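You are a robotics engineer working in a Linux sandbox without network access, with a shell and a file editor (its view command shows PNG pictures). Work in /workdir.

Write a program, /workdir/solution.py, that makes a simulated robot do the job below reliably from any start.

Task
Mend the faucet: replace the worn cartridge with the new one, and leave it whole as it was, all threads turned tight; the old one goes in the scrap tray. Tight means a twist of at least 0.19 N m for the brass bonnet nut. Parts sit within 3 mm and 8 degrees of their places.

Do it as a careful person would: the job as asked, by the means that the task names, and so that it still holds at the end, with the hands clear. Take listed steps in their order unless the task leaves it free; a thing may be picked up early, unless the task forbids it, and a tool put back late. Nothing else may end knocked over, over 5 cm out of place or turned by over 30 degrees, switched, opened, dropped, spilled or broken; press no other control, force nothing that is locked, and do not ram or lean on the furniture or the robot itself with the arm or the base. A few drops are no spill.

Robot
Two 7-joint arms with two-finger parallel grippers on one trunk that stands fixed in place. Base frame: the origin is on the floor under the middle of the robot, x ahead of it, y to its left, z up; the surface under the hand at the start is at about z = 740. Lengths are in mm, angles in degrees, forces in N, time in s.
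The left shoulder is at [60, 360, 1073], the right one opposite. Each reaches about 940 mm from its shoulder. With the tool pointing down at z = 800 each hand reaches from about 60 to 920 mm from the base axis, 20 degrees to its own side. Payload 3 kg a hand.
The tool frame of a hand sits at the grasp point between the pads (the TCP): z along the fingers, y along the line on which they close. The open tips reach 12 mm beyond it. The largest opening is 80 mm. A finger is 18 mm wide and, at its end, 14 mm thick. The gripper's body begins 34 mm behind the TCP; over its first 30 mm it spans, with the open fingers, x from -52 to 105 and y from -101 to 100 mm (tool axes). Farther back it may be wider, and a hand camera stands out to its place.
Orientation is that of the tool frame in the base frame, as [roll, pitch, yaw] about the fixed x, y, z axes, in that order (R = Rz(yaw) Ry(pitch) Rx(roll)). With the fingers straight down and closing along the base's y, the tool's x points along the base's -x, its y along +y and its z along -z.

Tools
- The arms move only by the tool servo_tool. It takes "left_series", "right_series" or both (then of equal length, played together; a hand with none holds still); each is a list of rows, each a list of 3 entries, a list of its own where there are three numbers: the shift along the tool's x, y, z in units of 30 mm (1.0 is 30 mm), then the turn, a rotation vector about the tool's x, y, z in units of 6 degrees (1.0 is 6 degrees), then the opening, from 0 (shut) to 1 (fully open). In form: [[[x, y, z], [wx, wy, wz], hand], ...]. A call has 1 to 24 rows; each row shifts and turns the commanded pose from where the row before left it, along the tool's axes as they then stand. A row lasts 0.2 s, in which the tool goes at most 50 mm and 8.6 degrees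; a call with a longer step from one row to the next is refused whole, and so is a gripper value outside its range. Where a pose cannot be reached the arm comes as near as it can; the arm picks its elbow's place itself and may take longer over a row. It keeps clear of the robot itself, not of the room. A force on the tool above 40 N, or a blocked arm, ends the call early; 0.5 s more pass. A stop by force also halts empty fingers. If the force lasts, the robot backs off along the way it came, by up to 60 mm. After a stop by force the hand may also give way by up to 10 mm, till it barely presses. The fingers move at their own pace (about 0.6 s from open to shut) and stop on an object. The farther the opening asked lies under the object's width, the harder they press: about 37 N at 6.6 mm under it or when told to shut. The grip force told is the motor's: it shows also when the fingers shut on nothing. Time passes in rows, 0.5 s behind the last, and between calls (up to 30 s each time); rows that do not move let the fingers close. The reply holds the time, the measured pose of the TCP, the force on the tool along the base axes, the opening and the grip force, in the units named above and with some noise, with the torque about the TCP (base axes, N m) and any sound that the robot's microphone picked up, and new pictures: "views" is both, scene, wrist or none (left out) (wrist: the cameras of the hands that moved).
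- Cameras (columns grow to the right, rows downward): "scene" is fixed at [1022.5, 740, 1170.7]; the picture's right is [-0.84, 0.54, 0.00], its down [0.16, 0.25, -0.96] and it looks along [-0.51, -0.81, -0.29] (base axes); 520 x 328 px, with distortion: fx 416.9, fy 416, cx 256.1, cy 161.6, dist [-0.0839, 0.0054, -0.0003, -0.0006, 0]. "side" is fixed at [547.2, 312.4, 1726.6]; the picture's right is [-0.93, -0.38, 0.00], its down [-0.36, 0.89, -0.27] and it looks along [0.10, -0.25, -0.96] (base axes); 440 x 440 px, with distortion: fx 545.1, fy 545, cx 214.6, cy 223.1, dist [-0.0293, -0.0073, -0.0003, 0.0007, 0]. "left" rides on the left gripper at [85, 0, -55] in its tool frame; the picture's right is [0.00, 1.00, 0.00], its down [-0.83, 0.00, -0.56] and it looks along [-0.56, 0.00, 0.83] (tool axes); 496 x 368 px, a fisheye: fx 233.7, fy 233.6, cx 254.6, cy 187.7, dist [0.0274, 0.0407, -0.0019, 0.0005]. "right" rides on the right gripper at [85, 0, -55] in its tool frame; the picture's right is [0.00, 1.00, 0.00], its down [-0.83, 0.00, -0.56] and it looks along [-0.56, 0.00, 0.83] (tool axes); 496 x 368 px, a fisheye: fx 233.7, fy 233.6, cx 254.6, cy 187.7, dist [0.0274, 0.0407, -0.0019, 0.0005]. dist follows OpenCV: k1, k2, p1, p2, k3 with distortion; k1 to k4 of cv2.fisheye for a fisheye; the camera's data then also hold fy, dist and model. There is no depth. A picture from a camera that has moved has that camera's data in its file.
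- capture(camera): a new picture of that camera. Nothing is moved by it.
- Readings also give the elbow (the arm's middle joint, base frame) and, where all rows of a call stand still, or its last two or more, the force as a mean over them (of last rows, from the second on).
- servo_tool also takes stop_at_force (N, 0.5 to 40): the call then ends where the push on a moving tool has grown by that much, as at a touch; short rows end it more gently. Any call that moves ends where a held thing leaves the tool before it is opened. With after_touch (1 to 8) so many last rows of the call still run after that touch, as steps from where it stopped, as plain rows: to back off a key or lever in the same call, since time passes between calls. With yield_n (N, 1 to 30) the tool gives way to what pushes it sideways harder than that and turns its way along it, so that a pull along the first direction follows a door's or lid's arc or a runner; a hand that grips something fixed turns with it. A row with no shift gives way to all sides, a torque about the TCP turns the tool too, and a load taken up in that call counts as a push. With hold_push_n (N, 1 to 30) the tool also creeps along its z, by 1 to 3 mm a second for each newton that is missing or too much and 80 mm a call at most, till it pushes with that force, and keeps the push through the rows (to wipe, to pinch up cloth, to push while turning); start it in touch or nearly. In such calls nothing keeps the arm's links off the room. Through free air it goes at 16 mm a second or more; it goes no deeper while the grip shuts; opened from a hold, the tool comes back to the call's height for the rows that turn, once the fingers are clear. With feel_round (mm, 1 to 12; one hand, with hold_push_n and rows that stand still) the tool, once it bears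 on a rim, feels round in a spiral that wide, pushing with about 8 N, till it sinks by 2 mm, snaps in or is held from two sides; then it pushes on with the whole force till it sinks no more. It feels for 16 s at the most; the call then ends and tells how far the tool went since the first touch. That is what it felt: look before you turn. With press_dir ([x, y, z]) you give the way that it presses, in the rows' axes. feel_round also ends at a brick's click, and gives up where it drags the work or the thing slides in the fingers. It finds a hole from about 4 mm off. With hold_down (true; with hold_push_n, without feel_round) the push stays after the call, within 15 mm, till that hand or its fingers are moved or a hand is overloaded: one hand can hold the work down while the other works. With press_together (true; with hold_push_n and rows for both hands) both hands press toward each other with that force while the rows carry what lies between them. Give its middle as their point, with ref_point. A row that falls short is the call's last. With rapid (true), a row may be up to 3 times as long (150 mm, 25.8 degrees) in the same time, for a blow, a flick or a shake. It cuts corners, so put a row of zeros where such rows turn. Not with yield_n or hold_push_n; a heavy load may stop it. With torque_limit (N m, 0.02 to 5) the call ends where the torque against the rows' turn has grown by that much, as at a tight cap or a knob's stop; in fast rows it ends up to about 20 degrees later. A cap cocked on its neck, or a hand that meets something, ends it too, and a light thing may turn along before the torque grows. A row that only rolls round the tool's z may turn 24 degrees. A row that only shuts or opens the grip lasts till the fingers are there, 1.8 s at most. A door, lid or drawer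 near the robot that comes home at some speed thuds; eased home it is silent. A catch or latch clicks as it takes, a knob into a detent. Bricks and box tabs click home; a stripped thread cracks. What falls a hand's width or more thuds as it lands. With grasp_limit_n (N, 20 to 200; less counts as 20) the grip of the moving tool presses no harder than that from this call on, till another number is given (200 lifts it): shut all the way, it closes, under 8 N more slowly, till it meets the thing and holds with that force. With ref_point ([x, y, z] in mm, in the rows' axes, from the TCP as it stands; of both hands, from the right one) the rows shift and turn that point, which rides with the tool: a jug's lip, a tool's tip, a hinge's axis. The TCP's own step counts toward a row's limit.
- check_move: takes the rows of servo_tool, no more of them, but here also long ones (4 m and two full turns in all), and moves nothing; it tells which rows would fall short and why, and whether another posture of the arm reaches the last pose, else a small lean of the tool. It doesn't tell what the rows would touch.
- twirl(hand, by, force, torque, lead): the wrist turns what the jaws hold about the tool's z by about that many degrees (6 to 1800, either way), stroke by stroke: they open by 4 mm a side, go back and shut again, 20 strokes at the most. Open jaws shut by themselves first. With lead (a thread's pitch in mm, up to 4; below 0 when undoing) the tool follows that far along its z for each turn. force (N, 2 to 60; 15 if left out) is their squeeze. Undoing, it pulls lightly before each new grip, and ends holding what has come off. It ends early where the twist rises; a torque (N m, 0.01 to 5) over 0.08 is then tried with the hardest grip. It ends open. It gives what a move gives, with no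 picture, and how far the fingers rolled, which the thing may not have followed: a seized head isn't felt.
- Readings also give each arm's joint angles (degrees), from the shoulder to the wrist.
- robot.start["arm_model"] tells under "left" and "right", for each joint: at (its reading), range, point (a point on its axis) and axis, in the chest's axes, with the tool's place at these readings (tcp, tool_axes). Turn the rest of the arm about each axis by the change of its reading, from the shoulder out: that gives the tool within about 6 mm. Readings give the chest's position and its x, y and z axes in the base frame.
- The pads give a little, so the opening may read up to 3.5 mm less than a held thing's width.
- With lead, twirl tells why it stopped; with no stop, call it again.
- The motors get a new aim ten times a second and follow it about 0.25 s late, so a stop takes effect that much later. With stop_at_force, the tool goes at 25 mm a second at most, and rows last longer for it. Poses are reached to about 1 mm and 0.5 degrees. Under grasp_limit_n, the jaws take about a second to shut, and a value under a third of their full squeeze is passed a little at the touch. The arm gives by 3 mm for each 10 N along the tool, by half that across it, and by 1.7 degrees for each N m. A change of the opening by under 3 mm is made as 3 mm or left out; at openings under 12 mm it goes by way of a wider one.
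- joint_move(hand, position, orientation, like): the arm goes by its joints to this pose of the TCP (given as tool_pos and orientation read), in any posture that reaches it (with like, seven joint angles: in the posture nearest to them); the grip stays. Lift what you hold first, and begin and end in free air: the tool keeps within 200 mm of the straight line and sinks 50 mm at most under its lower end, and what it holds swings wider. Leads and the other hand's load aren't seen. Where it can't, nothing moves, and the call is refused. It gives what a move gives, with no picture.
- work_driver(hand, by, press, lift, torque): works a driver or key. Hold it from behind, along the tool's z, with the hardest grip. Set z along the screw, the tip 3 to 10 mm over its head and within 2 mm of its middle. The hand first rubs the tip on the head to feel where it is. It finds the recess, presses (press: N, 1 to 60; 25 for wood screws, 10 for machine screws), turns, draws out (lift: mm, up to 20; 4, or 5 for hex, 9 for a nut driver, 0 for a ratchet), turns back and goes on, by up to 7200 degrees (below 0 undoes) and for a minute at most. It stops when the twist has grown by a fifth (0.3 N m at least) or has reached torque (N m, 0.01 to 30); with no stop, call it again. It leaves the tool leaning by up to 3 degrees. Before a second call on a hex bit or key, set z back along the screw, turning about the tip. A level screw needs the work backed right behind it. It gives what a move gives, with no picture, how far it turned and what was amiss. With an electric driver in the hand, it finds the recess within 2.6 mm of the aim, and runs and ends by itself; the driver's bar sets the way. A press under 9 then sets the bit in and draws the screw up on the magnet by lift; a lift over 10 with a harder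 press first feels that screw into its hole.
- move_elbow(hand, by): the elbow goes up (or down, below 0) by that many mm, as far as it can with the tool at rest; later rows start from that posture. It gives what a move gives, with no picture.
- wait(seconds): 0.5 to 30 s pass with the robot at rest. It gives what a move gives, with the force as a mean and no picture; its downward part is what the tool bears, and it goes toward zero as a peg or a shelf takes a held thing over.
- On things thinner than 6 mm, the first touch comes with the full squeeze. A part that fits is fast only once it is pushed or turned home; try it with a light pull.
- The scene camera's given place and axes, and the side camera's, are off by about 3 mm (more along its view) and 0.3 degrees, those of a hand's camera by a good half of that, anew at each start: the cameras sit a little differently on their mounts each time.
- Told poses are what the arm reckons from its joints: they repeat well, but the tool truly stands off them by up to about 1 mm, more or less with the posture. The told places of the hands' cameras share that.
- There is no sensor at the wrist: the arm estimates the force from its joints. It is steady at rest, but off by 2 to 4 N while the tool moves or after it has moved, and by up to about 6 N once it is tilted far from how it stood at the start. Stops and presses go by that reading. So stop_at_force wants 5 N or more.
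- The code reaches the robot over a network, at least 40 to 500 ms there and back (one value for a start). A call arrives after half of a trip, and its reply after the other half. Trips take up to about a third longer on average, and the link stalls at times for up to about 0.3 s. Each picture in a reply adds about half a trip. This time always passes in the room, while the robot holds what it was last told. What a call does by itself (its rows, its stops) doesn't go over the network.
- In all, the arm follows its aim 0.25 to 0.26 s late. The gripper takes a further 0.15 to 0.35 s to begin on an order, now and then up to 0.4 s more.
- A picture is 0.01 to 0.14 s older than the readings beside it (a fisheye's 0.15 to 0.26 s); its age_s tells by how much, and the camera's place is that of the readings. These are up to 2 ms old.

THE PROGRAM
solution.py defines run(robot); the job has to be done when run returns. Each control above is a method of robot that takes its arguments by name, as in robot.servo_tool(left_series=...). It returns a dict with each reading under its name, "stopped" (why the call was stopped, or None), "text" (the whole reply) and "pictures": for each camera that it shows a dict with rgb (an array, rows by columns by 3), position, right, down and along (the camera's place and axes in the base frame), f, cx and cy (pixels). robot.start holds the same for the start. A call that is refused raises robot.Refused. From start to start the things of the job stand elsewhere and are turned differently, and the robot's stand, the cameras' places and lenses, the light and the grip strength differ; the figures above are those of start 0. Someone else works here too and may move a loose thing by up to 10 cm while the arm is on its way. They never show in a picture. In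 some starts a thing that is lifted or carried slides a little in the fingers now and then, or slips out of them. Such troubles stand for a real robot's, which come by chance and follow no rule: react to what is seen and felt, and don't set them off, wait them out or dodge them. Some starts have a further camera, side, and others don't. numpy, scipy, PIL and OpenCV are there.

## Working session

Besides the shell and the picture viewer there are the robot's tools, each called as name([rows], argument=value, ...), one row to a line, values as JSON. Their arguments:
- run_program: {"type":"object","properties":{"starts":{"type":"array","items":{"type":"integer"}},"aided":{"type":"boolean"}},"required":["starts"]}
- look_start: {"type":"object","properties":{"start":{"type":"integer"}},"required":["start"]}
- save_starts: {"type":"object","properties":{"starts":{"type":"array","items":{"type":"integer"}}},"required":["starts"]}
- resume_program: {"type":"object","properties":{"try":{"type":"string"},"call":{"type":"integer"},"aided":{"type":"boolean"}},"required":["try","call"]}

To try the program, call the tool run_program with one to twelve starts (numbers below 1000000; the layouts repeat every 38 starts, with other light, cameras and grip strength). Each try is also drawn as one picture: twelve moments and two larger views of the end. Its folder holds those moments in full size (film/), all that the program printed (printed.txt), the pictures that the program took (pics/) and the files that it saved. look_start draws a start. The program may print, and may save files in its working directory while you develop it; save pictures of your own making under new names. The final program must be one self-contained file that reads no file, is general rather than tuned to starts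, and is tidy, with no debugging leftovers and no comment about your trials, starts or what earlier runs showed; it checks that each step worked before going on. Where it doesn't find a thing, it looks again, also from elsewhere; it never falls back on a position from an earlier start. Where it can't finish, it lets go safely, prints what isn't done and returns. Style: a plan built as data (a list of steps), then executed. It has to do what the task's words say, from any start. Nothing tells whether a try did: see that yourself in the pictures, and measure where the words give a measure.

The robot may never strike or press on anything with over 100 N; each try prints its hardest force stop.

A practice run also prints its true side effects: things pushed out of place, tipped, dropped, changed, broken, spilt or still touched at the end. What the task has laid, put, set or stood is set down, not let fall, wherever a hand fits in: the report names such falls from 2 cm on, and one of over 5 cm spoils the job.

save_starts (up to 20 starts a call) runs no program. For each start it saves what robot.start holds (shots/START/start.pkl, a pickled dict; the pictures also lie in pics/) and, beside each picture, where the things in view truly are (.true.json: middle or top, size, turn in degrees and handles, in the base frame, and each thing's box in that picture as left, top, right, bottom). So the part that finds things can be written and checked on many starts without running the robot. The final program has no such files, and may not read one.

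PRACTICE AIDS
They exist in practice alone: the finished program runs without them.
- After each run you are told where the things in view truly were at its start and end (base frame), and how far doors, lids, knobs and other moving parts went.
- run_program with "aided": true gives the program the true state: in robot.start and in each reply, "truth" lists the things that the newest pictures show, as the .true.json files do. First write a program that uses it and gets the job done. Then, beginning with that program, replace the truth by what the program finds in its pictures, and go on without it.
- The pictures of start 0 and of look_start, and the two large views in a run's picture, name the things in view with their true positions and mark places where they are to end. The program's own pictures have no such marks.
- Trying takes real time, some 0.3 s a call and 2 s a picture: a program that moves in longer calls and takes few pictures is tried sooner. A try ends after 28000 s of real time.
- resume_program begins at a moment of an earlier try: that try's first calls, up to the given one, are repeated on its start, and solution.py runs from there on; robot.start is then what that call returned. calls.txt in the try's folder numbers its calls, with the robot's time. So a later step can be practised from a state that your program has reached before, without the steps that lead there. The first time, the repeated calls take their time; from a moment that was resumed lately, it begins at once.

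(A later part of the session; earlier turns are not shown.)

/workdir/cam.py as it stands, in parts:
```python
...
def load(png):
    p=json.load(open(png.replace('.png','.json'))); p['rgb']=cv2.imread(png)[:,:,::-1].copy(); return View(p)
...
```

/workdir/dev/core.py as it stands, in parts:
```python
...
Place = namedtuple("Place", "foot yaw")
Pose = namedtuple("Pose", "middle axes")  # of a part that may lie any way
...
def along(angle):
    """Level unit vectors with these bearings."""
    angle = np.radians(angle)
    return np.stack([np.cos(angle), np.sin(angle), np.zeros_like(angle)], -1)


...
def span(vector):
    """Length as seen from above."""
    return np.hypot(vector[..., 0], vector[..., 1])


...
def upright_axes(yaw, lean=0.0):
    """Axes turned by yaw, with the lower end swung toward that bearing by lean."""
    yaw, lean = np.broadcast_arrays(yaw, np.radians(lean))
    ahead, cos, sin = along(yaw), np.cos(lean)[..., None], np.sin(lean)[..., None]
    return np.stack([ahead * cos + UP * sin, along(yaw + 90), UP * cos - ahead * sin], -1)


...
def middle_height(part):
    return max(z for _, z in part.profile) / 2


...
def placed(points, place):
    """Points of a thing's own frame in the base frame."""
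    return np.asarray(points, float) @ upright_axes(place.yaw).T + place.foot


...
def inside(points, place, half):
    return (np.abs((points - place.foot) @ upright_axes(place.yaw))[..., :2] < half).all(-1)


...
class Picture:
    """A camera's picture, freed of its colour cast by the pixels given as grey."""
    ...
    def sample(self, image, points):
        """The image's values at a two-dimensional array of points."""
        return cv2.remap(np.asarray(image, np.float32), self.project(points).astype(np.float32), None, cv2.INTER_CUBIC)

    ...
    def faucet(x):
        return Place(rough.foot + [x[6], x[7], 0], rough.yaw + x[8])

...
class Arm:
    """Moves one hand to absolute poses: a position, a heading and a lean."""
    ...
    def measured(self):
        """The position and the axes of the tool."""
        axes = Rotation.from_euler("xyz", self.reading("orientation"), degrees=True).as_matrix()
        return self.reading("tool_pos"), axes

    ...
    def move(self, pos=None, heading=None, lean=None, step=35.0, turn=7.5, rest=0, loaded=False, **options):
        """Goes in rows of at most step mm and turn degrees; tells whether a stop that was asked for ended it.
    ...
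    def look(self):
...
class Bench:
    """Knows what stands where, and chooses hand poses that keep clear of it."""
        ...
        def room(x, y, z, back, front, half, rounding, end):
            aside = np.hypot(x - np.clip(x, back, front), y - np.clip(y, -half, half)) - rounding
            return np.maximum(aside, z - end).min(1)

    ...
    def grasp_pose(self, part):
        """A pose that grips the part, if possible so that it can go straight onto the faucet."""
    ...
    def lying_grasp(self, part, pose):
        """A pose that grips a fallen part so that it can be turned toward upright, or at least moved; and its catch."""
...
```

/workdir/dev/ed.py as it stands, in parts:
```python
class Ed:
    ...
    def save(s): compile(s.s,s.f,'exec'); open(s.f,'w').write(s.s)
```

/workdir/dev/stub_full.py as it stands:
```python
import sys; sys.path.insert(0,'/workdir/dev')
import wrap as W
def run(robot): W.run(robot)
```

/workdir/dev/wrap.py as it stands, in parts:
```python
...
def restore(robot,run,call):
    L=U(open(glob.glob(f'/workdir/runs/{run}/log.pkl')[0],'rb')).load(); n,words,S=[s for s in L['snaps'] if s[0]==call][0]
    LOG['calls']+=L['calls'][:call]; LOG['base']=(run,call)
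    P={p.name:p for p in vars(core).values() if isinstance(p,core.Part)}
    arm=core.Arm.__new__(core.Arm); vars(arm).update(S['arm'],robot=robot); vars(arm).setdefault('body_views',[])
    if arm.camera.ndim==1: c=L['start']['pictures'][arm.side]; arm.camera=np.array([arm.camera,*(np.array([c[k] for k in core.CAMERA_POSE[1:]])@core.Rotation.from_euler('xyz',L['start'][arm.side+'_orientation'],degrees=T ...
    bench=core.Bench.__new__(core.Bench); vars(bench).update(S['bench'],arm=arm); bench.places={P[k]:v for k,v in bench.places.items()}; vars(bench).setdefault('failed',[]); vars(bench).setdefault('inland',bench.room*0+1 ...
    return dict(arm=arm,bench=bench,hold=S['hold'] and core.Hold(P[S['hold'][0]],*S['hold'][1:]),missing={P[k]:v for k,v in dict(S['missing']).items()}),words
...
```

run_program(starts=[132,133,134,135,136,137,138,139,140,141,142,143], aided=false)

```text
start 132: the program ran to its end; ended at 584 s after 335 calls; force stops 0; side effects: none; picture: runs/062_start132/film.png
truly, at the start (base frame, mm): new cartridge middle [469.0, 5.0, 777.0], turned 62.0 degrees; faucet lever middle [714.0, 36.0, 879.0], turned -135.0 degrees; chrome dome middle [689.0, 11.0, 834.0], turned -135.0 degrees; scrap tray top [701.0, 250.0, 744.0], turned -129.0 degrees; scrap tray middle [701.0, 250.0, 752.0], turned -129.0 degrees
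truly, at the end (base frame, mm): new cartridge middle [691.0, 9.0, 839.0], turned -135.0 degrees; faucet lever middle [715.0, 36.0, 879.0], turned -135.0 degrees; chrome dome middle [689.0, 11.0, 834.0], turned -135.0 degrees; worn cartridge middle [702.0, 248.0, 781.0], turned -150.0 degrees; scrap tray top [701.0, 250.0, 744.0], turned -129.0 degrees; faucet leaflet middle [902.0, -114.0, 873.0], turned -131.0 degrees; scrap tray middle [701.0, 250.0, 752.0], turned -129.0 degrees; blue liner tile middle [911.0, 226.0, 748.0], turned -45.0 degrees; blue liner tile middle [816.0, 321.0, 748.0], turned -45.0 degrees
The faucet is mended.

start 133: the program ran to its end; ended at 570 s after 341 calls; force stops 0; side effects: none; picture: runs/062_start133/film.png
truly, at the start (base frame, mm): new cartridge middle [766.0, 123.0, 777.0], turned 154.0 degrees; faucet lever middle [644.0, 36.0, 879.0], turned -135.0 degrees; chrome dome middle [619.0, 11.0, 834.0], turned -135.0 degrees; scrap tray top [650.0, 183.0, 744.0], turned -142.0 degrees; scrap tray middle [650.0, 183.0, 752.0], turned -142.0 degrees; faucet leaflet middle [845.0, -126.0, 873.0], turned -129.0 degrees; blue liner tile middle [745.0, 321.0, 748.0], turned -45.0 degrees; green tile middle [764.0, 391.0, 745.0], turned -135.0 degrees
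truly, at the end (base frame, mm): new cartridge middle [620.0, 9.0, 839.0], turned -135.0 degrees; faucet lever middle [644.0, 36.0, 879.0], turned -135.0 degrees; chrome dome middle [619.0, 11.0, 834.0], turned -135.0 degrees; worn cartridge middle [652.0, 180.0, 781.0], turned -150.0 degrees; scrap tray top [650.0, 183.0, 744.0], turned -142.0 degrees; faucet leaflet middle [845.0, -126.0, 873.0], turned -129.0 degrees; scrap tray middle [650.0, 183.0, 752.0], turned -142.0 degrees; blue liner tile middle [841.0, 226.0, 748.0], turned -45.0 degrees
The faucet is mended.

start 134: the program ran to its end; ended at 828 s after 478 calls; force stops 0; side effects: none; picture: runs/062_start134/film.png
truly, at the start (base frame, mm): new cartridge middle [750.0, 11.0, 777.0], turned 42.0 degrees; faucet lever middle [780.0, -70.0, 879.0], turned -90.0 degrees; chrome dome middle [780.0, -105.0, 834.0], turned -90.0 degrees; scrap tray top [638.0, 17.0, 744.0], turned -55.0 degrees; blue liner tile middle [650.0, 204.0, 748.0], turned 0.0 degrees; green tile middle [614.0, 267.0, 745.0], turned -90.0 degrees; patterned tile middle [693.0, 267.0, 745.0], turned 90.0 degrees; green tile middle [614.0, 346.0, 745.0], turned -90.0 degrees; blue liner tile middle [785.0, 204.0, 748.0], turned 0.0 degrees; patterned tile middle [693.0, 346.0, 745.0], turned -90.0 degrees; long white tile middle [798.0, 267.0, 745.0], turned 0.0 degrees; scrap tray middle [638.0, 17.0, 752.0], turned -55.0 degrees; long white tile middle [798.0, 346.0, 745.0], turned 0.0 degrees
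truly, at the end (base frame, mm): new cartridge middle [782.0, -105.0, 839.0], turned -90.0 degrees; faucet lever middle [780.0, -70.0, 879.0], turned -90.0 degrees; chrome dome middle [780.0, -105.0, 834.0], turned -90.0 degrees; worn cartridge middle [640.0, 18.0, 781.0], turned -100.0 degrees; scrap tray top [638.0, 17.0, 744.0], turned -55.0 degrees; scrap tray middle [638.0, 17.0, 752.0], turned -55.0 degrees; faucet leaflet middle [1086.0, -11.0, 873.0], turned -85.0 degrees; blue liner tile middle [785.0, 204.0, 748.0], turned 0.0 degrees
The faucet is mended.

start 135: the program ran to its end; ended at 650 s after 328 calls; force stops 0; side effects: none; picture: runs/062_start135/film.png
truly, at the start (base frame, mm): new cartridge middle [525.0, -183.0, 777.0], turned -38.0 degrees; faucet lever middle [714.0, -106.0, 879.0], turned -135.0 degrees; chrome dome middle [689.0, -131.0, 834.0], turned -135.0 degrees; scrap tray top [665.0, 14.0, 744.0], turned -141.0 degrees; scrap tray middle [665.0, 14.0, 752.0], turned -141.0 degrees
truly, at the end (base frame, mm): new cartridge middle [691.0, -132.0, 839.0], turned -135.0 degrees; faucet lever middle [715.0, -106.0, 879.0], turned -135.0 degrees; chrome dome middle [689.0, -131.0, 834.0], turned -135.0 degrees; worn cartridge middle [668.0, 13.0, 781.0], turned -100.0 degrees; scrap tray top [665.0, 14.0, 744.0], turned -141.0 degrees; faucet leaflet middle [895.0, -229.0, 873.0], turned -148.0 degrees; scrap tray middle [665.0, 14.0, 752.0], turned -141.0 degrees; blue liner tile middle [911.0, 84.0, 748.0], turned -45.0 degrees
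While trying to take off the ring: the arm was stopped (stopped in row 23 (right hand): the held thing left the tool; the commanded pose is now the measured one).
While trying to put the ring back: the arm was stopped (stopped in row 4 (right hand): the held thing left the tool; the commanded pose is now the measured one).
The faucet is mended.

start 136: the program ran to its end; ended at 703 s after 367 calls; force stops 0; side effects: none; picture: runs/062_start136/film.png
truly, at the start (base frame, mm): new cartridge middle [455.0, -47.0, 777.0], turned 11.0 degrees; faucet lever middle [608.0, 0.0, 879.0], turned -135.0 degrees; chrome dome middle [583.0, -25.0, 834.0], turned -135.0 degrees; scrap tray top [631.0, 186.0, 744.0], turned -118.0 degrees; scrap tray middle [631.0, 186.0, 752.0], turned -118.0 degrees; blue liner tile middle [710.0, 286.0, 748.0], turned -45.0 degrees; faucet leaflet middle [883.0, -106.0, 873.0], turned -123.0 degrees; green tile middle [729.0, 356.0, 745.0], turned -135.0 degrees
truly, at the end (base frame, mm): new cartridge middle [585.0, -26.0, 839.0], turned -135.0 degrees; faucet lever middle [609.0, 1.0, 879.0], turned -135.0 degrees; chrome dome middle [583.0, -25.0, 834.0], turned -135.0 degrees; worn cartridge middle [633.0, 184.0, 781.0], turned -150.0 degrees; scrap tray top [631.0, 186.0, 744.0], turned -118.0 degrees; scrap tray middle [631.0, 186.0, 752.0], turned -118.0 degrees; faucet leaflet middle [883.0, -106.0, 873.0], turned -123.0 degrees; blue liner tile middle [805.0, 190.0, 748.0], turned -45.0 degrees
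While trying to push in the new cartridge: the arm was stopped (stopped in row 3 (left hand): the held thing left the tool; the commanded pose is now the measured one).
The faucet is mended.

start 137: the program ran to its end; ended at 629 s after 320 calls; force stops 0; side effects: none; picture: runs/062_start137/film.png
truly, at the start (base frame, mm): new cartridge middle [481.0, 37.0, 777.0], turned -24.0 degrees; faucet lever middle [644.0, 36.0, 879.0], turned -135.0 degrees; chrome dome middle [619.0, 11.0, 834.0], turned -135.0 degrees; scrap tray top [601.0, 212.0, 744.0], turned -127.0 degrees; scrap tray middle [601.0, 212.0, 752.0], turned -127.0 degrees; blue liner tile middle [745.0, 321.0, 748.0], turned -45.0 degrees; green tile middle [764.0, 391.0, 745.0], turned -135.0 degrees; patterned tile middle [820.0, 335.0, 745.0], turned 45.0 degrees; blue liner tile middle [841.0, 226.0, 748.0], turned -45.0 degrees; faucet leaflet middle [850.0, -73.0, 873.0], turned -129.0 degrees
truly, at the end (base frame, mm): new cartridge middle [620.0, 9.0, 839.0], turned -135.0 degrees; faucet lever middle [644.0, 36.0, 879.0], turned -135.0 degrees; chrome dome middle [619.0, 11.0, 834.0], turned -135.0 degrees; worn cartridge middle [603.0, 210.0, 781.0], turned -150.0 degrees; scrap tray top [601.0, 212.0, 744.0], turned -127.0 degrees; faucet leaflet middle [850.0, -73.0, 873.0], turned -129.0 degrees; scrap tray middle [601.0, 212.0, 752.0], turned -127.0 degrees; blue liner tile middle [841.0, 226.0, 748.0], turned -45.0 degrees
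The faucet is mended.

start 138: the program ran to its end; ended at 395 s after 216 calls; force stops 0; side effects: none; picture: runs/062_start138/film.png
truly, at the start (base frame, mm): new cartridge middle [627.0, -86.0, 777.0], turned 8.0 degrees; faucet lever middle [644.0, 36.0, 879.0], turned -135.0 degrees; chrome dome middle [619.0, 11.0, 834.0], turned -135.0 degrees; scrap tray top [582.0, 153.0, 744.0], turned -112.0 degrees; blue liner tile middle [745.0, 321.0, 748.0], turned -45.0 degrees; scrap tray middle [582.0, 153.0, 752.0], turned -112.0 degrees; green tile middle [764.0, 391.0, 745.0], turned -135.0 degrees; patterned tile middle [820.0, 335.0, 745.0], turned 45.0 degrees; blue liner tile middle [841.0, 226.0, 748.0], turned -45.0 degrees; green tile middle [820.0, 447.0, 745.0], turned -135.0 degrees; patterned tile middle [876.0, 391.0, 745.0], turned -135.0 degrees; long white tile middle [894.0, 261.0, 745.0], turned -45.0 degrees
truly, at the end (base frame, mm): new cartridge middle [621.0, 9.0, 839.0], turned -135.0 degrees; limit ring middle [729.0, 149.0, 744.0], turned 132.0 degrees; faucet lever middle [459.0, 67.0, 760.0], turned -105.0 degrees; brass bonnet nut middle [512.0, -61.0, 761.0], turned 6.0 degrees; chrome dome middle [715.0, 238.0, 764.0], turned -135.0 degrees; worn cartridge middle [583.0, 150.0, 781.0], turned -150.0 degrees; scrap tray top [582.0, 153.0, 744.0], turned -112.0 degrees; blue liner tile middle [841.0, 226.0, 748.0], turned -45.0 degrees; faucet leaflet middle [921.0, -50.0, 873.0], turned -130.0 degrees; long white tile middle [894.0, 261.0, 745.0], turned -45.0 degrees; blue liner tile middle [745.0, 321.0, 748.0], turned -45.0 degrees; scrap tray middle [582.0, 153.0, 752.0], turned -112.0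 degrees; patterned tile middle [820.0, 335.0, 745.0], turned 45.0 degrees; long white tile middle [950.0, 317.0, 745.0], turned -45.0 degrees; green tile middle [764.0, 391.0, 745.0], turned -135.0 degrees; patterned tile middle [876.0, 391.0, 745.0], turned -135.0 degrees
While trying to put the ring back: there is no room for the hand with the ring.
While trying to put the ring back: there is no room for the hand with the ring.
While trying to put the ring back: there is no room for the hand with the ring.
While trying to put the ring back: there is no room for the hand with the ring.
While trying to put the ring back: there is no room for the hand with the ring.
Not done: put the ring back; put the nut back; tighten the nut; push the dome back on; push the lever back on; take the hand away.

start 139: the program ran to its end; ended at 582 s after 322 calls; force stops 0; side effects: none; picture: runs/062_start139/film.png
truly, at the start (base frame, mm): new cartridge middle [515.0, 96.0, 777.0], turned 173.0 degrees; faucet lever middle [608.0, 0.0, 879.0], turned -135.0 degrees; chrome dome middle [583.0, -25.0, 834.0], turned -135.0 degrees; scrap tray top [657.0, 119.0, 744.0], turned -99.0 degrees; blue liner tile middle [710.0, 286.0, 748.0], turned -45.0 degrees; green tile middle [729.0, 356.0, 745.0], turned -135.0 degrees; scrap tray middle [657.0, 119.0, 752.0], turned -99.0 degrees; patterned tile middle [785.0, 300.0, 745.0], turned 45.0 degrees; faucet leaflet middle [823.0, -156.0, 873.0], turned -140.0 degrees; green tile middle [785.0, 412.0, 745.0], turned -135.0 degrees; blue liner tile middle [805.0, 190.0, 748.0], turned -45.0 degrees; patterned tile middle [841.0, 356.0, 745.0], turned -135.0 degrees; long white tile middle [859.0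, 226.0, 745.0], turned -45.0 degrees
truly, at the end (base frame, mm): new cartridge middle [585.0, -26.0, 839.0], turned -135.0 degrees; faucet lever middle [609.0, 0.0, 879.0], turned -135.0 degrees; chrome dome middle [583.0, -25.0, 834.0], turned -135.0 degrees; worn cartridge middle [657.0, 115.0, 781.0], turned -150.0 degrees; scrap tray top [657.0, 119.0, 744.0], turned -99.0 degrees; scrap tray middle [657.0, 119.0, 752.0], turned -99.0 degrees; faucet leaflet middle [823.0, -156.0, 873.0], turned -140.0 degrees; blue liner tile middle [805.0, 190.0, 748.0], turned -45.0 degrees
The faucet is mended.

start 140: the program ran to its end; ended at 510 s after 314 calls; force stops 0; side effects: none; picture: runs/062_start140/film.png
truly, at the start (base frame, mm): new cartridge middle [614.0, -111.0, 777.0], turned 94.0 degrees; faucet lever middle [644.0, 36.0, 879.0], turned -135.0 degrees; chrome dome middle [619.0, 11.0, 834.0], turned -135.0 degrees; scrap tray top [683.0, 177.0, 744.0], turned -163.0 degrees; scrap tray middle [683.0, 177.0, 752.0], turned -163.0 degrees; blue liner tile middle [745.0, 321.0, 748.0], turned -45.0 degrees; green tile middle [764.0, 391.0, 745.0], turned -135.0 degrees
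truly, at the end (base frame, mm): new cartridge middle [621.0, 9.0, 839.0], turned -135.0 degrees; faucet lever middle [644.0, 35.0, 879.0], turned -135.0 degrees; chrome dome middle [619.0, 11.0, 834.0], turned -135.0 degrees; worn cartridge middle [684.0, 174.0, 781.0], turned -150.0 degrees; scrap tray top [683.0, 177.0, 744.0], turned -163.0 degrees; scrap tray middle [683.0, 177.0, 752.0], turned -163.0 degrees; faucet leaflet middle [911.0, -46.0, 873.0], turned -132.0 degrees; blue liner tile middle [841.0, 226.0, 748.0], turned -45.0 degrees
The faucet is mended.

start 141: the program ran to its end; ended at 648 s after 324 calls; force stops 1, the hardest at 40 N; side effects: none; picture: runs/062_start141/film.png
truly, at the start (base frame, mm): new cartridge middle [654.0, -226.0, 777.0], turned 28.0 degrees; faucet lever middle [714.0, -35.0, 879.0], turned -135.0 degrees; chrome dome middle [689.0, -60.0, 834.0], turned -135.0 degrees; scrap tray top [644.0, 58.0, 744.0], turned -149.0 degrees; scrap tray middle [644.0, 58.0, 752.0], turned -149.0 degrees; blue liner tile middle [816.0, 250.0, 748.0], turned -45.0 degrees
truly, at the end (base frame, mm): new cartridge middle [691.0, -61.0, 839.0], turned -135.0 degrees; faucet lever middle [715.0, -35.0, 879.0], turned -135.0 degrees; chrome dome middle [689.0, -60.0, 834.0], turned -163.0 degrees; worn cartridge middle [646.0, 58.0, 781.0], turned -100.0 degrees; scrap tray top [644.0, 58.0, 744.0], turned -149.0 degrees; scrap tray middle [644.0, 58.0, 752.0], turned -149.0 degrees; faucet leaflet middle [942.0, -232.0, 873.0], turned -126.0 degrees; blue liner tile middle [911.0, 155.0, 748.0], turned -45.0 degrees
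While trying to take off the dome: the arm was stopped (stopped in row 12 (right hand): the held thing left the tool; the commanded pose is now the measured one).
The faucet is mended.

start 142: the program ran to its end; ended at 561 s after 329 calls; force stops 0; side effects: none; picture: runs/062_start142/film.png
truly, at the start (base frame, mm): new cartridge middle [553.0, -105.0, 777.0], turned 48.0 degrees; faucet lever middle [714.0, -35.0, 879.0], turned -135.0 degrees; chrome dome middle [689.0, -60.0, 834.0], turned -135.0 degrees; scrap tray top [786.0, 134.0, 744.0], turned -154.0 degrees; scrap tray middle [786.0, 134.0, 752.0], turned -154.0 degrees; blue liner tile middle [816.0, 250.0, 748.0], turned -45.0 degrees
truly, at the end (base frame, mm): new cartridge middle [691.0, -62.0, 839.0], turned -135.0 degrees; faucet lever middle [715.0, -35.0, 879.0], turned -135.0 degrees; chrome dome middle [689.0, -60.0, 834.0], turned -135.0 degrees; worn cartridge middle [787.0, 131.0, 781.0], turned -150.0 degrees; scrap tray top [786.0, 134.0, 744.0], turned -154.0 degrees; scrap tray middle [786.0, 134.0, 752.0], turned -154.0 degrees; faucet leaflet middle [982.0, -228.0, 873.0], turned -136.0 degrees; blue liner tile middle [911.0, 155.0, 748.0], turned -45.0 degrees
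The faucet is mended.

start 143: the program ran to its end; ended at 540 s after 318 calls; force stops 0; side effects: none; picture: runs/062_start143/film.png
truly, at the start (base frame, mm): new cartridge middle [551.0, 30.0, 777.0], turned 151.0 degrees; faucet lever middle [679.0, -70.0, 879.0], turned -135.0 degrees; chrome dome middle [654.0, -95.0, 834.0], turned -135.0 degrees; scrap tray top [695.0, 69.0, 744.0], turned -163.0 degrees; scrap tray middle [695.0, 69.0, 752.0], turned -163.0 degrees; blue liner tile middle [781.0, 215.0, 748.0], turned -45.0 degrees; faucet leaflet middle [903.0, -206.0, 873.0], turned -150.0 degrees; green tile middle [800.0, 285.0, 745.0], turned -135.0 degrees; patterned tile middle [856.0, 229.0, 745.0], turned 45.0 degrees
truly, at the end (base frame, mm): new cartridge middle [656.0, -97.0, 839.0], turned -135.0 degrees; faucet lever middle [680.0, -70.0, 879.0], turned -135.0 degrees; chrome dome middle [654.0, -95.0, 834.0], turned -135.0 degrees; worn cartridge middle [697.0, 67.0, 781.0], turned 160.0 degrees; scrap tray top [695.0, 69.0, 744.0], turned -163.0 degrees; scrap tray middle [695.0, 69.0, 752.0], turned -163.0 degrees; faucet leaflet middle [903.0, -206.0, 873.0], turned -150.0 degrees; blue liner tile middle [876.0, 119.0, 748.0], turned -45.0 degrees
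The faucet is mended.
```

View /workdir/runs/062_start138/film.png

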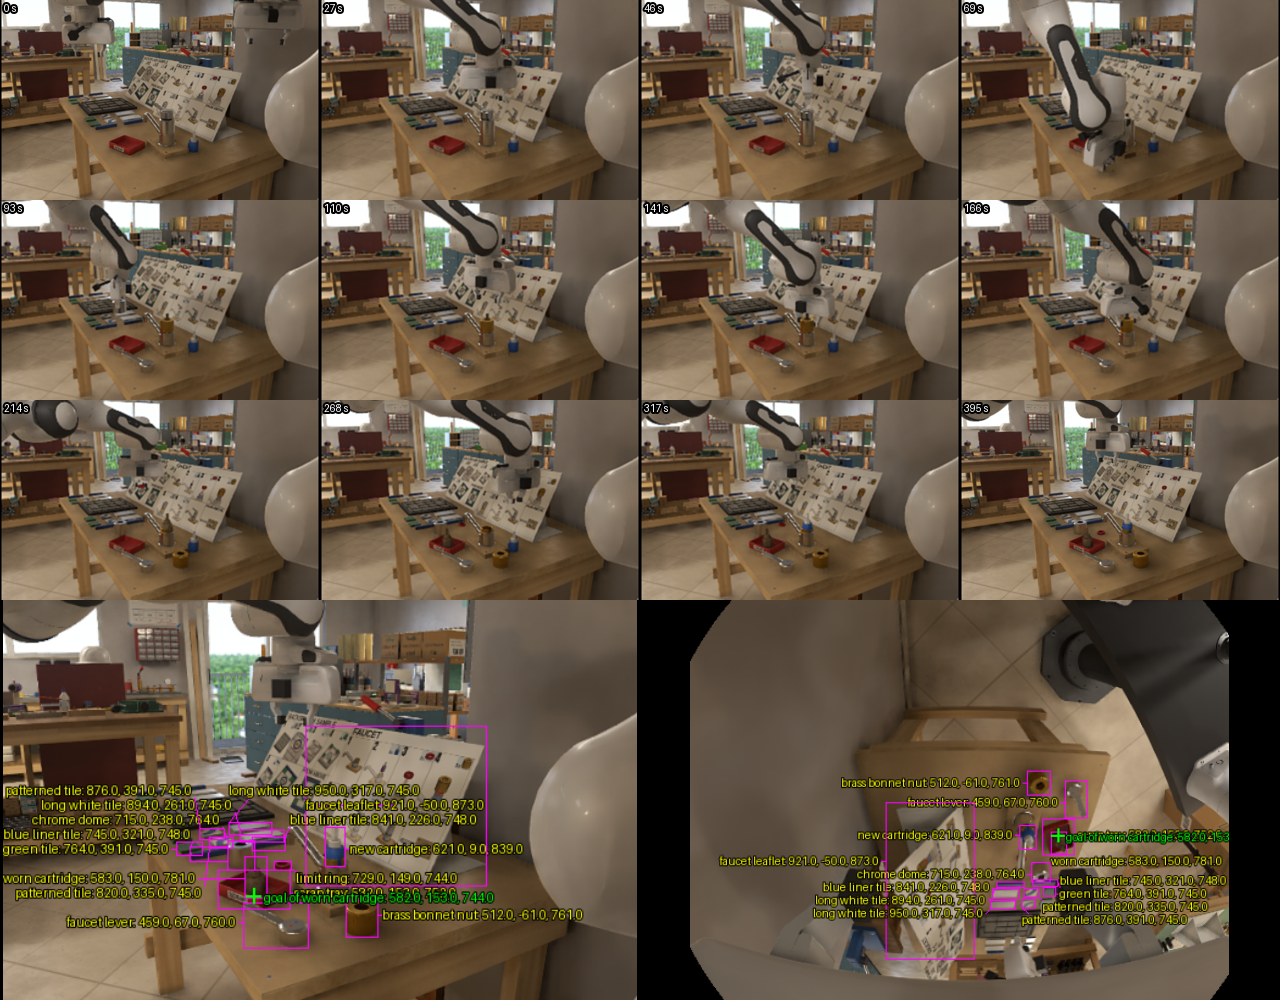

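```bash
cd /workdir; cp dev/stub_full.py solution.py
```

```text
(no output)
```

run_program(starts=[138,134], aided=true)

```text
start 138: the program ran to its end; ended at 588 s after 329 calls; force stops 0; side effects: none; picture: runs/063_start138/film.png
truly, at the start (base frame, mm): new cartridge middle [627.0, -86.0, 777.0], turned 8.0 degrees; faucet lever middle [644.0, 36.0, 879.0], turned -135.0 degrees; chrome dome middle [619.0, 11.0, 834.0], turned -135.0 degrees; scrap tray top [582.0, 153.0, 744.0], turned -112.0 degrees; blue liner tile middle [745.0, 321.0, 748.0], turned -45.0 degrees; scrap tray middle [582.0, 153.0, 752.0], turned -112.0 degrees; green tile middle [764.0, 391.0, 745.0], turned -135.0 degrees; patterned tile middle [820.0, 335.0, 745.0], turned 45.0 degrees; blue liner tile middle [841.0, 226.0, 748.0], turned -45.0 degrees; green tile middle [820.0, 447.0, 745.0], turned -135.0 degrees; patterned tile middle [876.0, 391.0, 745.0], turned -135.0 degrees; long white tile middle [894.0, 261.0, 745.0], turned -45.0 degrees
truly, at the end (base frame, mm): new cartridge middle [621.0, 9.0, 839.0], turned -135.0 degrees; faucet lever middle [644.0, 35.0, 879.0], turned -135.0 degrees; chrome dome middle [619.0, 11.0, 834.0], turned -135.0 degrees; worn cartridge middle [585.0, 151.0, 781.0], turned -150.0 degrees; scrap tray top [582.0, 153.0, 744.0], turned -112.0 degrees; scrap tray middle [582.0, 153.0, 752.0], turned -112.0 degrees; faucet leaflet middle [921.0, -50.0, 873.0], turned -130.0 degrees; blue liner tile middle [841.0, 226.0, 748.0], turned -45.0 degrees
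[329] The faucet is mended.

start 134: the program ran to its end; ended at 650 s after 360 calls; force stops 0; side effects: none; picture: runs/063_start134/film.png
truly, at the start (base frame, mm): new cartridge middle [750.0, 11.0, 777.0], turned 42.0 degrees; faucet lever middle [780.0, -70.0, 879.0], turned -90.0 degrees; chrome dome middle [780.0, -105.0, 834.0], turned -90.0 degrees; scrap tray top [638.0, 17.0, 744.0], turned -55.0 degrees; blue liner tile middle [650.0, 204.0, 748.0], turned 0.0 degrees; green tile middle [614.0, 267.0, 745.0], turned -90.0 degrees; patterned tile middle [693.0, 267.0, 745.0], turned 90.0 degrees; green tile middle [614.0, 346.0, 745.0], turned -90.0 degrees; blue liner tile middle [785.0, 204.0, 748.0], turned 0.0 degrees; patterned tile middle [693.0, 346.0, 745.0], turned -90.0 degrees; long white tile middle [798.0, 267.0, 745.0], turned 0.0 degrees; scrap tray middle [638.0, 17.0, 752.0], turned -55.0 degrees; long white tile middle [798.0, 346.0, 745.0], turned 0.0 degrees
truly, at the end (base frame, mm): new cartridge middle [782.0, -105.0, 839.0], turned -90.0 degrees; faucet lever middle [780.0, -70.0, 879.0], turned -90.0 degrees; chrome dome middle [780.0, -105.0, 834.0], turned -90.0 degrees; worn cartridge middle [641.0, 18.0, 781.0], turned -100.0 degrees; scrap tray top [638.0, 17.0, 744.0], turned -55.0 degrees; scrap tray middle [638.0, 17.0, 752.0], turned -55.0 degrees; faucet leaflet middle [1086.0, -11.0, 873.0], turned -85.0 degrees; blue liner tile middle [785.0, 204.0, 748.0], turned 0.0 degrees
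[360] The faucet is mended.
```

```bash
cd /workdir; python3 - <<'EOF'
import json,glob,numpy as np
from PIL import Image
fs=sorted(glob.glob('runs/062_start138/pics/*_left.json')+glob.glob('runs/062_start138/pics/*_right.json'))
for f in fs:
    d=json.load(open(f))
    R=np.array([d['right'],d['down'],d['along']]); 
    y=R[0]; x=-0.83*R[1]-0.56*R[2]; z=-0.56*R[1]+0.83*R[2]
    tcp=np.array(d['position'])-85*x+55*z
    print(f.split('/')[-1][:-5],np.round(tcp).astype(int).tolist(),round(np.degrees(np.arctan2(-x[1],-x[0]))),end=' | ')
EOF
echo; grep -n "best_pose (, ring\|follow.*True\|shift\|STEP" runs/063_start138/trace.txt | cut -c1-150 | head -30
```

```text
000_left [611, 306, 1084] 0 | 000_right [613, -296, 1139] 0 | 006_left [580, 138, 1050] 52 | 008_left [580, 138, 1051] -68 | 011_left [579, 138, 1050] 172 | 017_left [619, 9, 1050] 153 | 019_left [618, 9, 935] 153 | 022_left [619, 8, 936] -155 | 024_left [618, 8, 935] -103 | 027_left [619, 8, 936] -51 | 029_left [619, 9, 935] 1 | 032_left [619, 9, 935] 53 | 045_left [450, 33, 935] -105 | 047_left [448, 20, 935] -105 | 055_left [450, 29, 811] -105 | 069_left [715, 238, 936] -75 | 077_left [715, 237, 828] -75 | 132_left [512, -62, 935] 18 | 139_left [511, -62, 822] 18 | 152_left [822, 178, 936] -165 | 159_left [822, 178, 805] -165 | 171_left [582, 152, 935] -60 | 178_left [581, 152, 859] -60 | 181_left [626, -89, 934] 51 | 183_left [627, -89, 935] -38 | 186_left [627, -89, 935] -128 | 188_left [627, -88, 935] 142 | 190_left [627, -88, 935] -167 | 193_left [627, -88, 840] -167 | 201_left [620, 10, 936] 45 | 210_left [619, 9, 915] 45 | 215_left [822, 176, 936] 180 | 218_left [823, 177, 776] 180 | 221_left [771, 135, 936] 162 | 224_left [741, 191, 935] -104 | 226_left [686, 162, 935] -17 | 228_left [715, 105, 935]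 69 | 230_left [716, 105, 935] 69 | 232_left [686, 162, 935] -17 | 235_left [742, 191, 935] -104 | 237_left [772, 134, 935] 162 | 239_left [772, 134, 935] 162 | 241_left [743, 191, 935] -104 | 243_left [686, 161, 935] -18 | 246_left [715, 105, 936] 69 | 248_left [715, 105, 936] 69 | 250_left [686, 162, 935] -17 | 252_left [742, 190, 935] -104 | 254_left [772, 135, 936] 163 | 
1:[0] STEP find the faucet, the tray and the new cartridge
29:[26] STEP take off the lever
66:[44] STEP take off the dome
94:[61] STEP unscrew the nut
165:[112] STEP take off the ring
178:[121] best_pose (, ring, arr(1, 4, 5), arr(6756, 3), arr(6756,), arr(6756,), arr(6756,), 28) -> ([823.04 178.09 754.5 ], -165.07, 0.00)
194:[129] STEP put the worn cartridge in the tray
227:[146] STEP push in the new cartridge
310:[175] STEP put the ring back
314:[176] best_pose (, ring, arr(1, 3, 5), arr(168, 3), arr(168,), arr(168,), arr(168,), 15) -> ([823.41 177.66 754.5 ], -180.07, 0.00)
315:[176] best_pose (, ring, arr(1, 3, 5), arr(168, 3), arr(168,), arr(168,), arr(168,), 15) -> ([823.41 177.66 754.5 ], -180.07, 0.00)
349:[195] STEP put the nut back
384:[212] STEP tighten the nut
471:[287] STEP push the dome back on
509:[307] STEP push the lever back on
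545:[327] STEP take the hand away
```

```bash
cd /workdir; cat > t53.py <<'EOF'
import sys; sys.path.insert(0,'dev')
import numpy as np, pickle, os
os.chdir('/tmp'); import wrap as W, core as C
class R:
    start=None
    def check_move(s,**k): return {'text':''}
st,words=W.restore(R(),'063_start138',175)
b=st['bench']; print(b.faucet,b.leaflet,{p.name:v for p,v in b.places.items()})
del b.places[C.RING]
print('spout',C.placed(C.SPOUT,b.faucet))
cl=C.Bench.clearance
def cl2(s,part,shape,tcp,heading,lean,obs):
    r=cl(s,part,shape,tcp,heading,lean,obs); i=r.argmax(); print('  best room',r[i],tcp[i],heading[i],lean[i],len(r)); return r
C.Bench.clearance=cl2
foot=np.array([729,149,740.])
try: print(b.lying_grasp(C.RING,C.Pose(foot+4.15*C.UP,np.eye(3))))
except C.Mishap as e: print(e)
b.places[C.RING]=C.Place(foot,0.)
try: print(b.grasp_pose(C.RING))
except C.Mishap as e: print(e)
EOF
python3 t53.py; python3 - <<'EOF'
from PIL import Image
ims=[Image.open(f'/workdir/runs/062_start138/pics/{n}_left.png').convert('RGB') for n in (221,224,226,228)]
o=Image.new('RGB',(992,736))
for i,m in enumerate(ims): o.paste(m,(i%2*496,i//2*368))
o.save('/workdir/view/a.png')
EOF
```

```text
Place(foot=array([619.04,  10.09,   0.  ]), yaw=np.float64(44.929521787282496)) (array([811.6 , -86.27, 805.31]), array([-0.64,  0.55,  0.53])) {'lever': Place(foot=array([450.84,  32.53, 740.  ]), yaw=np.float64(74.9629806710252)), 'dome': Place(foot=array([715.99, 235.33, 740.  ]), yaw=np.float64(44.929521787282496)), 'nut': Place(foot=array([511.95, -61.95, 740.  ]), yaw=np.float64(1264.9295217872827)), 'ring': Place(foot=array([823.41, 177.66, 740.  ]), yaw=np.float64(-45.070478212717504)), 'worn cartridge': Place(foot=array([584.32, 151.39, 744.  ]), yaw=np.float64(30.000000000000014)), 'new cartridge':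 Place(foot=array([619.04,  10.09, 802.  ]), yaw=np.float64(404.9295217872825))}
spout [[640.28  31.28 788.  ]
 [681.35  72.24 806.  ]
 [723.82 114.62 821.  ]
 [734.44 125.21 822.  ]
 [745.06 135.8  811.  ]
 [749.31 140.04 790.  ]]
  best room -20.0 [731.29 149.   756.76] 1.4210854715202004e-14 -12 693
there is no room for the hand with the ring
  best room -20.0 [729.   149.   755.83] 7.105427357601002e-15 -8.0 115
there is no room for the hand with the ring
```

View /workdir/view/a.png

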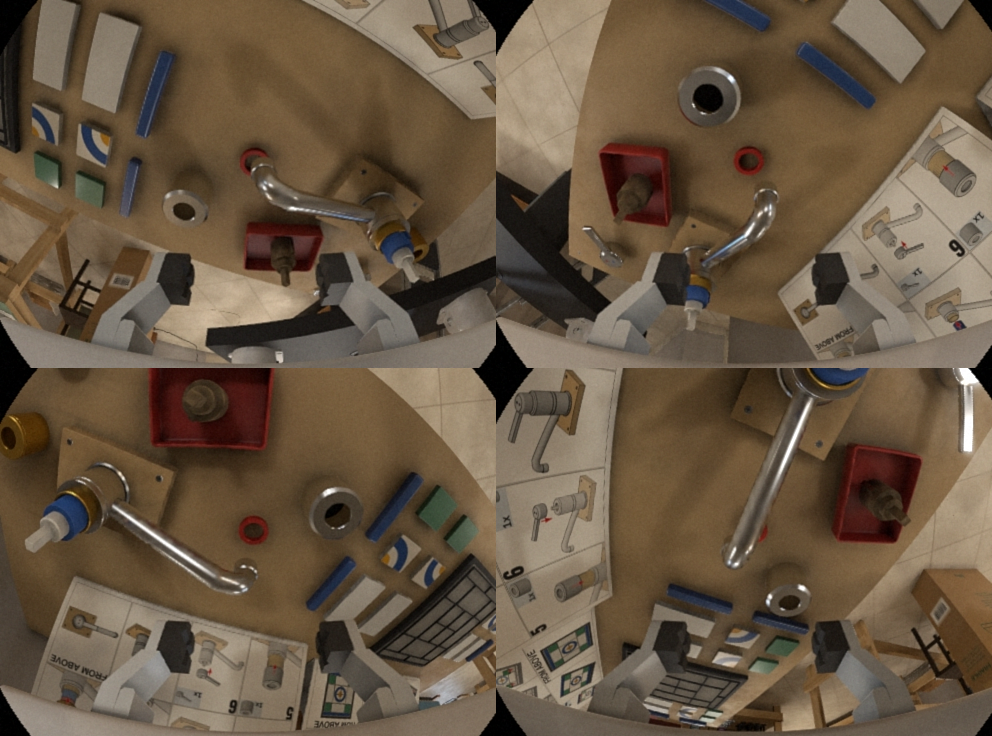

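```bash
cd /workdir; cat > t54.py <<'EOF'
import sys; sys.path.insert(0,'/workdir/dev')
import numpy as np, pickle, os, glob, copy
os.chdir('/tmp'); import wrap as W, core as C
class R:
    start=None
    def check_move(s,**k): return {'text':''}
rng=np.random.default_rng(int(sys.argv[1]))
runs=sorted(glob.glob('/workdir/runs/05[49]_start*/log.pkl'))[int(sys.argv[1])::2]
steps={'push in the new cartridge':C.NEW,'put the ring back':C.RING,'put the nut back':C.NUT,'push the dome back on':C.DOME,'push the lever back on':C.LEVER}
out=[]
for f in runs:
    run=f.split('/')[-2]; L=W.U(open(f,'rb')).load(); done=set()
    for call,words,_ in L['snaps']:
        if words not in steps or words in done: continue
        done.add(words); part=steps[words]
        try: st,_=W.restore(R(),run,call)
        except Exception as e: continue
        b=st['bench']
        if part not in b.places: continue
        foot,yaw=b.places[part]; yaw=yaw if yaw is not None else rng.uniform(0,360)
        n=0
        for k in range(60):
            p=foot+rng.uniform(50,100)*C.along(rng.uniform(0,360))
            if C.inside(p,b.faucet,C.PLATE_HALF+part.radius) or C.inside(p,b.tray,C.TRAY_HALF+part.radius): continue
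            if any(C.span(p-q.foot)<part.radius+o.radius+5 for o,q in b.places.items() if o is not part): continue
            i=C.span(b.spots-p).argmin()
            loc=(p-b.faucet.foot)@C.upright_axes(b.faucet.yaw)
            near=0<loc[0]<215 and abs(loc[1])<45
            if b.inland[i]<part.radius or (b.room[i]<part.radius and not near and C.span(p-foot)>0 and part is not C.NEW): continue
            if near and part.height>45 and abs(loc[1])<part.radius+10 and (part is C.NEW or loc[0]<100 or loc[0]>160): continue
            b.places[part]=C.Place(p,yaw); res='ok'
            try: b.grasp_pose(part)
            except C.Mishap as e:
                del b.places[part]; res='shift'
                try: b.lying_grasp(part,C.Pose(p+C.middle_height(part)*C.UP,C.upright_axes(yaw)))
                except C.Mishap as e: res='dead'+('-reach' if 'reach' in str(e) else '')
            out.append((run,part.name,res,loc[:2].round().tolist(),((foot-b.faucet.foot)@C.upright_axes(b.faucet.yaw))[:2].round().tolist()))
            n+=1
            if n==20: break
pickle.dump(out,open(f'/tmp/dead{sys.argv[1]}.pkl','wb'))
EOF
(timeout 560 python3 t54.py 0 & timeout 560 python3 t54.py 1; wait); python3 - <<'EOF'
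import pickle,collections
o=pickle.load(open('/tmp/dead0.pkl','rb'))+pickle.load(open('/tmp/dead1.pkl','rb'))
for n in sorted({x[1] for x in o}): print(n,collections.Counter(x[2] for x in o if x[1]==n))
for x in o:
    if 'dead' in x[2]: print(x[0][-2:],x[1][:4],x[2][4:],[int(a) for a in x[3]],end='; ')
EOF
```

```text
dome Counter({'ok': 401, 'shift': 4, 'dead': 1})
lever Counter({'ok': 387, 'shift': 52, 'dead-reach': 1})
new cartridge Counter({'ok': 426, 'dead-reach': 3, 'dead': 1})
nut Counter({'ok': 345, 'shift': 31, 'dead': 13, 'dead-reach': 5})
ring Counter({'ok': 371, 'dead': 29, 'shift': 6, 'dead-reach': 1})
76 dome  [-142, -116]; 79 nut -reach [318, -101]; 81 leve -reach [-157, -181]; 83 ring  [164, -26]; 87 ring  [106, 17]; 87 ring  [117, 26]; 87 ring  [92, 17]; 87 nut  [-84, -123]; 87 nut  [-94, -134]; 87 nut  [-97, -130]; 87 nut  [-75, -103]; 87 nut  [-73, -85]; 87 nut  [-164, -122]; 87 nut  [-106, -121]; 87 nut  [-185, -131]; 87 nut  [-109, -116]; 87 nut  [-111, -139]; 87 nut  [-92, -114]; 02 ring  [212, -24]; 02 ring  [211, -25]; 02 ring  [194, -43]; 02 ring  [198, -44]; 02 ring  [205, -42]; 02 ring  [203, -29]; 02 ring  [267, -97]; 93 nut -reach [252, 93]; 93 nut -reach [239, 85]; 93 nut -reach [279, 114]; 95 ring  [194, -20]; 95 ring  [199, -17]; 95 ring  [176, 3]; 95 ring  [201, -35]; 95 ring  [201, -18]; 80 new  -reach [238, -19]; 80 new   [138, -55]; 80 new  -reach [185, -52]; 80 new  -reach [231, -12]; 92 ring  [135, -8]; 92 ring  [135, -20]; 92 ring  [135, -25]; 92 ring  [146, -2]; 92 ring  [95, 0]; 92 ring  [169, 8]; 92 ring  [174, 9]; 92 ring  [121, -6]; 92 ring -reach [224, -100]; 92 ring  [88, -17]; 92 ring  [123, -8]; 94 ring  [121, 66]; 94 ring  [95, 41]; 94 nut  [158, -6]; 94 nut  [173, -14]; 97 ring  [-5, 76]; 97 nut -reach [262, 176]; 
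```

```bash
cd /workdir; cat > solution.py <<'EOF'
import sys; sys.path.insert(0,'/workdir/dev')
import core as C, numpy as np, pickle
def run(robot):
    r,l=C.Arm(robot,'right'),C.Arm(robot,'left')
    l.move(np.array([450.,100,1150]),-90.,0.)
    l.move(None,None,60.,rest=2)
    out=[]
    for h in (-0.,90.,180.):
        r.move(np.array([450.,-160,1130]),h if h<100 else 150.,0.,rest=3)
        p=l.look(); out.append((p.rgb,p.told,p.focal,p.centre,p.dist,r.measured()))
    pickle.dump(out,open('hand.pkl','wb'))
EOF
```

```text
(no output)
```

run_program(starts=[0], aided=true)

```text
start 0: the program ran to its end; ended at 17 s after 8 calls; force stops 0; side effects: none; picture: runs/064_start0/film.png
truly, at the start (base frame, mm): new cartridge middle [454.0, -26.0, 777.0], turned 97.0 degrees; faucet lever middle [644.0, -35.0, 879.0], turned -135.0 degrees; chrome dome middle [619.0, -60.0, 834.0], turned -135.0 degrees; scrap tray top [601.0, 104.0, 744.0], turned -153.0 degrees; scrap tray middle [601.0, 104.0, 752.0], turned -153.0 degrees; faucet leaflet middle [849.0, -96.0, 873.0], turned -134.0 degrees; blue liner tile middle [745.0, 250.0, 748.0], turned -45.0 degrees; green tile middle [764.0, 320.0, 745.0], turned -135.0 degrees
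truly, at the end (base frame, mm): new cartridge middle [454.0, -26.0, 777.0], turned 97.0 degrees; faucet lever middle [644.0, -35.0, 879.0], turned -135.0 degrees; chrome dome middle [619.0, -60.0, 834.0], turned -135.0 degrees; scrap tray top [601.0, 104.0, 744.0], turned -153.0 degrees; scrap tray middle [601.0, 104.0, 752.0], turned -153.0 degrees
```

```bash
cd /workdir; cat > t55.py <<'EOF'
import sys; sys.path.insert(0,'dev')
import core as C, numpy as np, pickle, cv2
out=pickle.load(open('runs/064_start0/hand.pkl','rb')); ims=[]
for rgb,told,f,c,dist,(pos,axes) in out:
    p=C.Picture(dict(rgb=rgb,f=f[0],fy=f[1],cx=c[0],cy=c[1],dist=dist,model='fisheye',position=told[0],right=told[1][0],down=told[1][1],along=told[1][2]),rgb)
    sight=(pos-p.place)@axes; print(sight)
    a,z=np.meshgrid(np.arange(-130,130,0.6),np.arange(-200,30,0.6))
    k=0 if abs(sight[1])>abs(sight[0]) else 1
    pts=pos+a[...,None]*axes[:,k]+z[...,None]*axes[:,2]
    im=np.clip(p.sample(rgb,pts),0,255).astype(np.uint8).copy()
    for v in (-101,-52,-32,0,32,65,105):
        x=int((v+130)/0.6); im[::4,x]=(0,255,0)
    for v in (0,-34,-64,-100): im[int((v+200)/0.6),::4]=(0,255,0)
    ims.append(im)
cv2.imwrite('view/a.png',np.hstack(ims)[...,::-1])
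EOF
python3 t55.py
```

```text
[  -0.4959126  -350.80845942  -26.1734894 ]
[350.6531731   -0.6087328  -25.66171968]
[175.71943811 303.09422006 -25.64362412]
```

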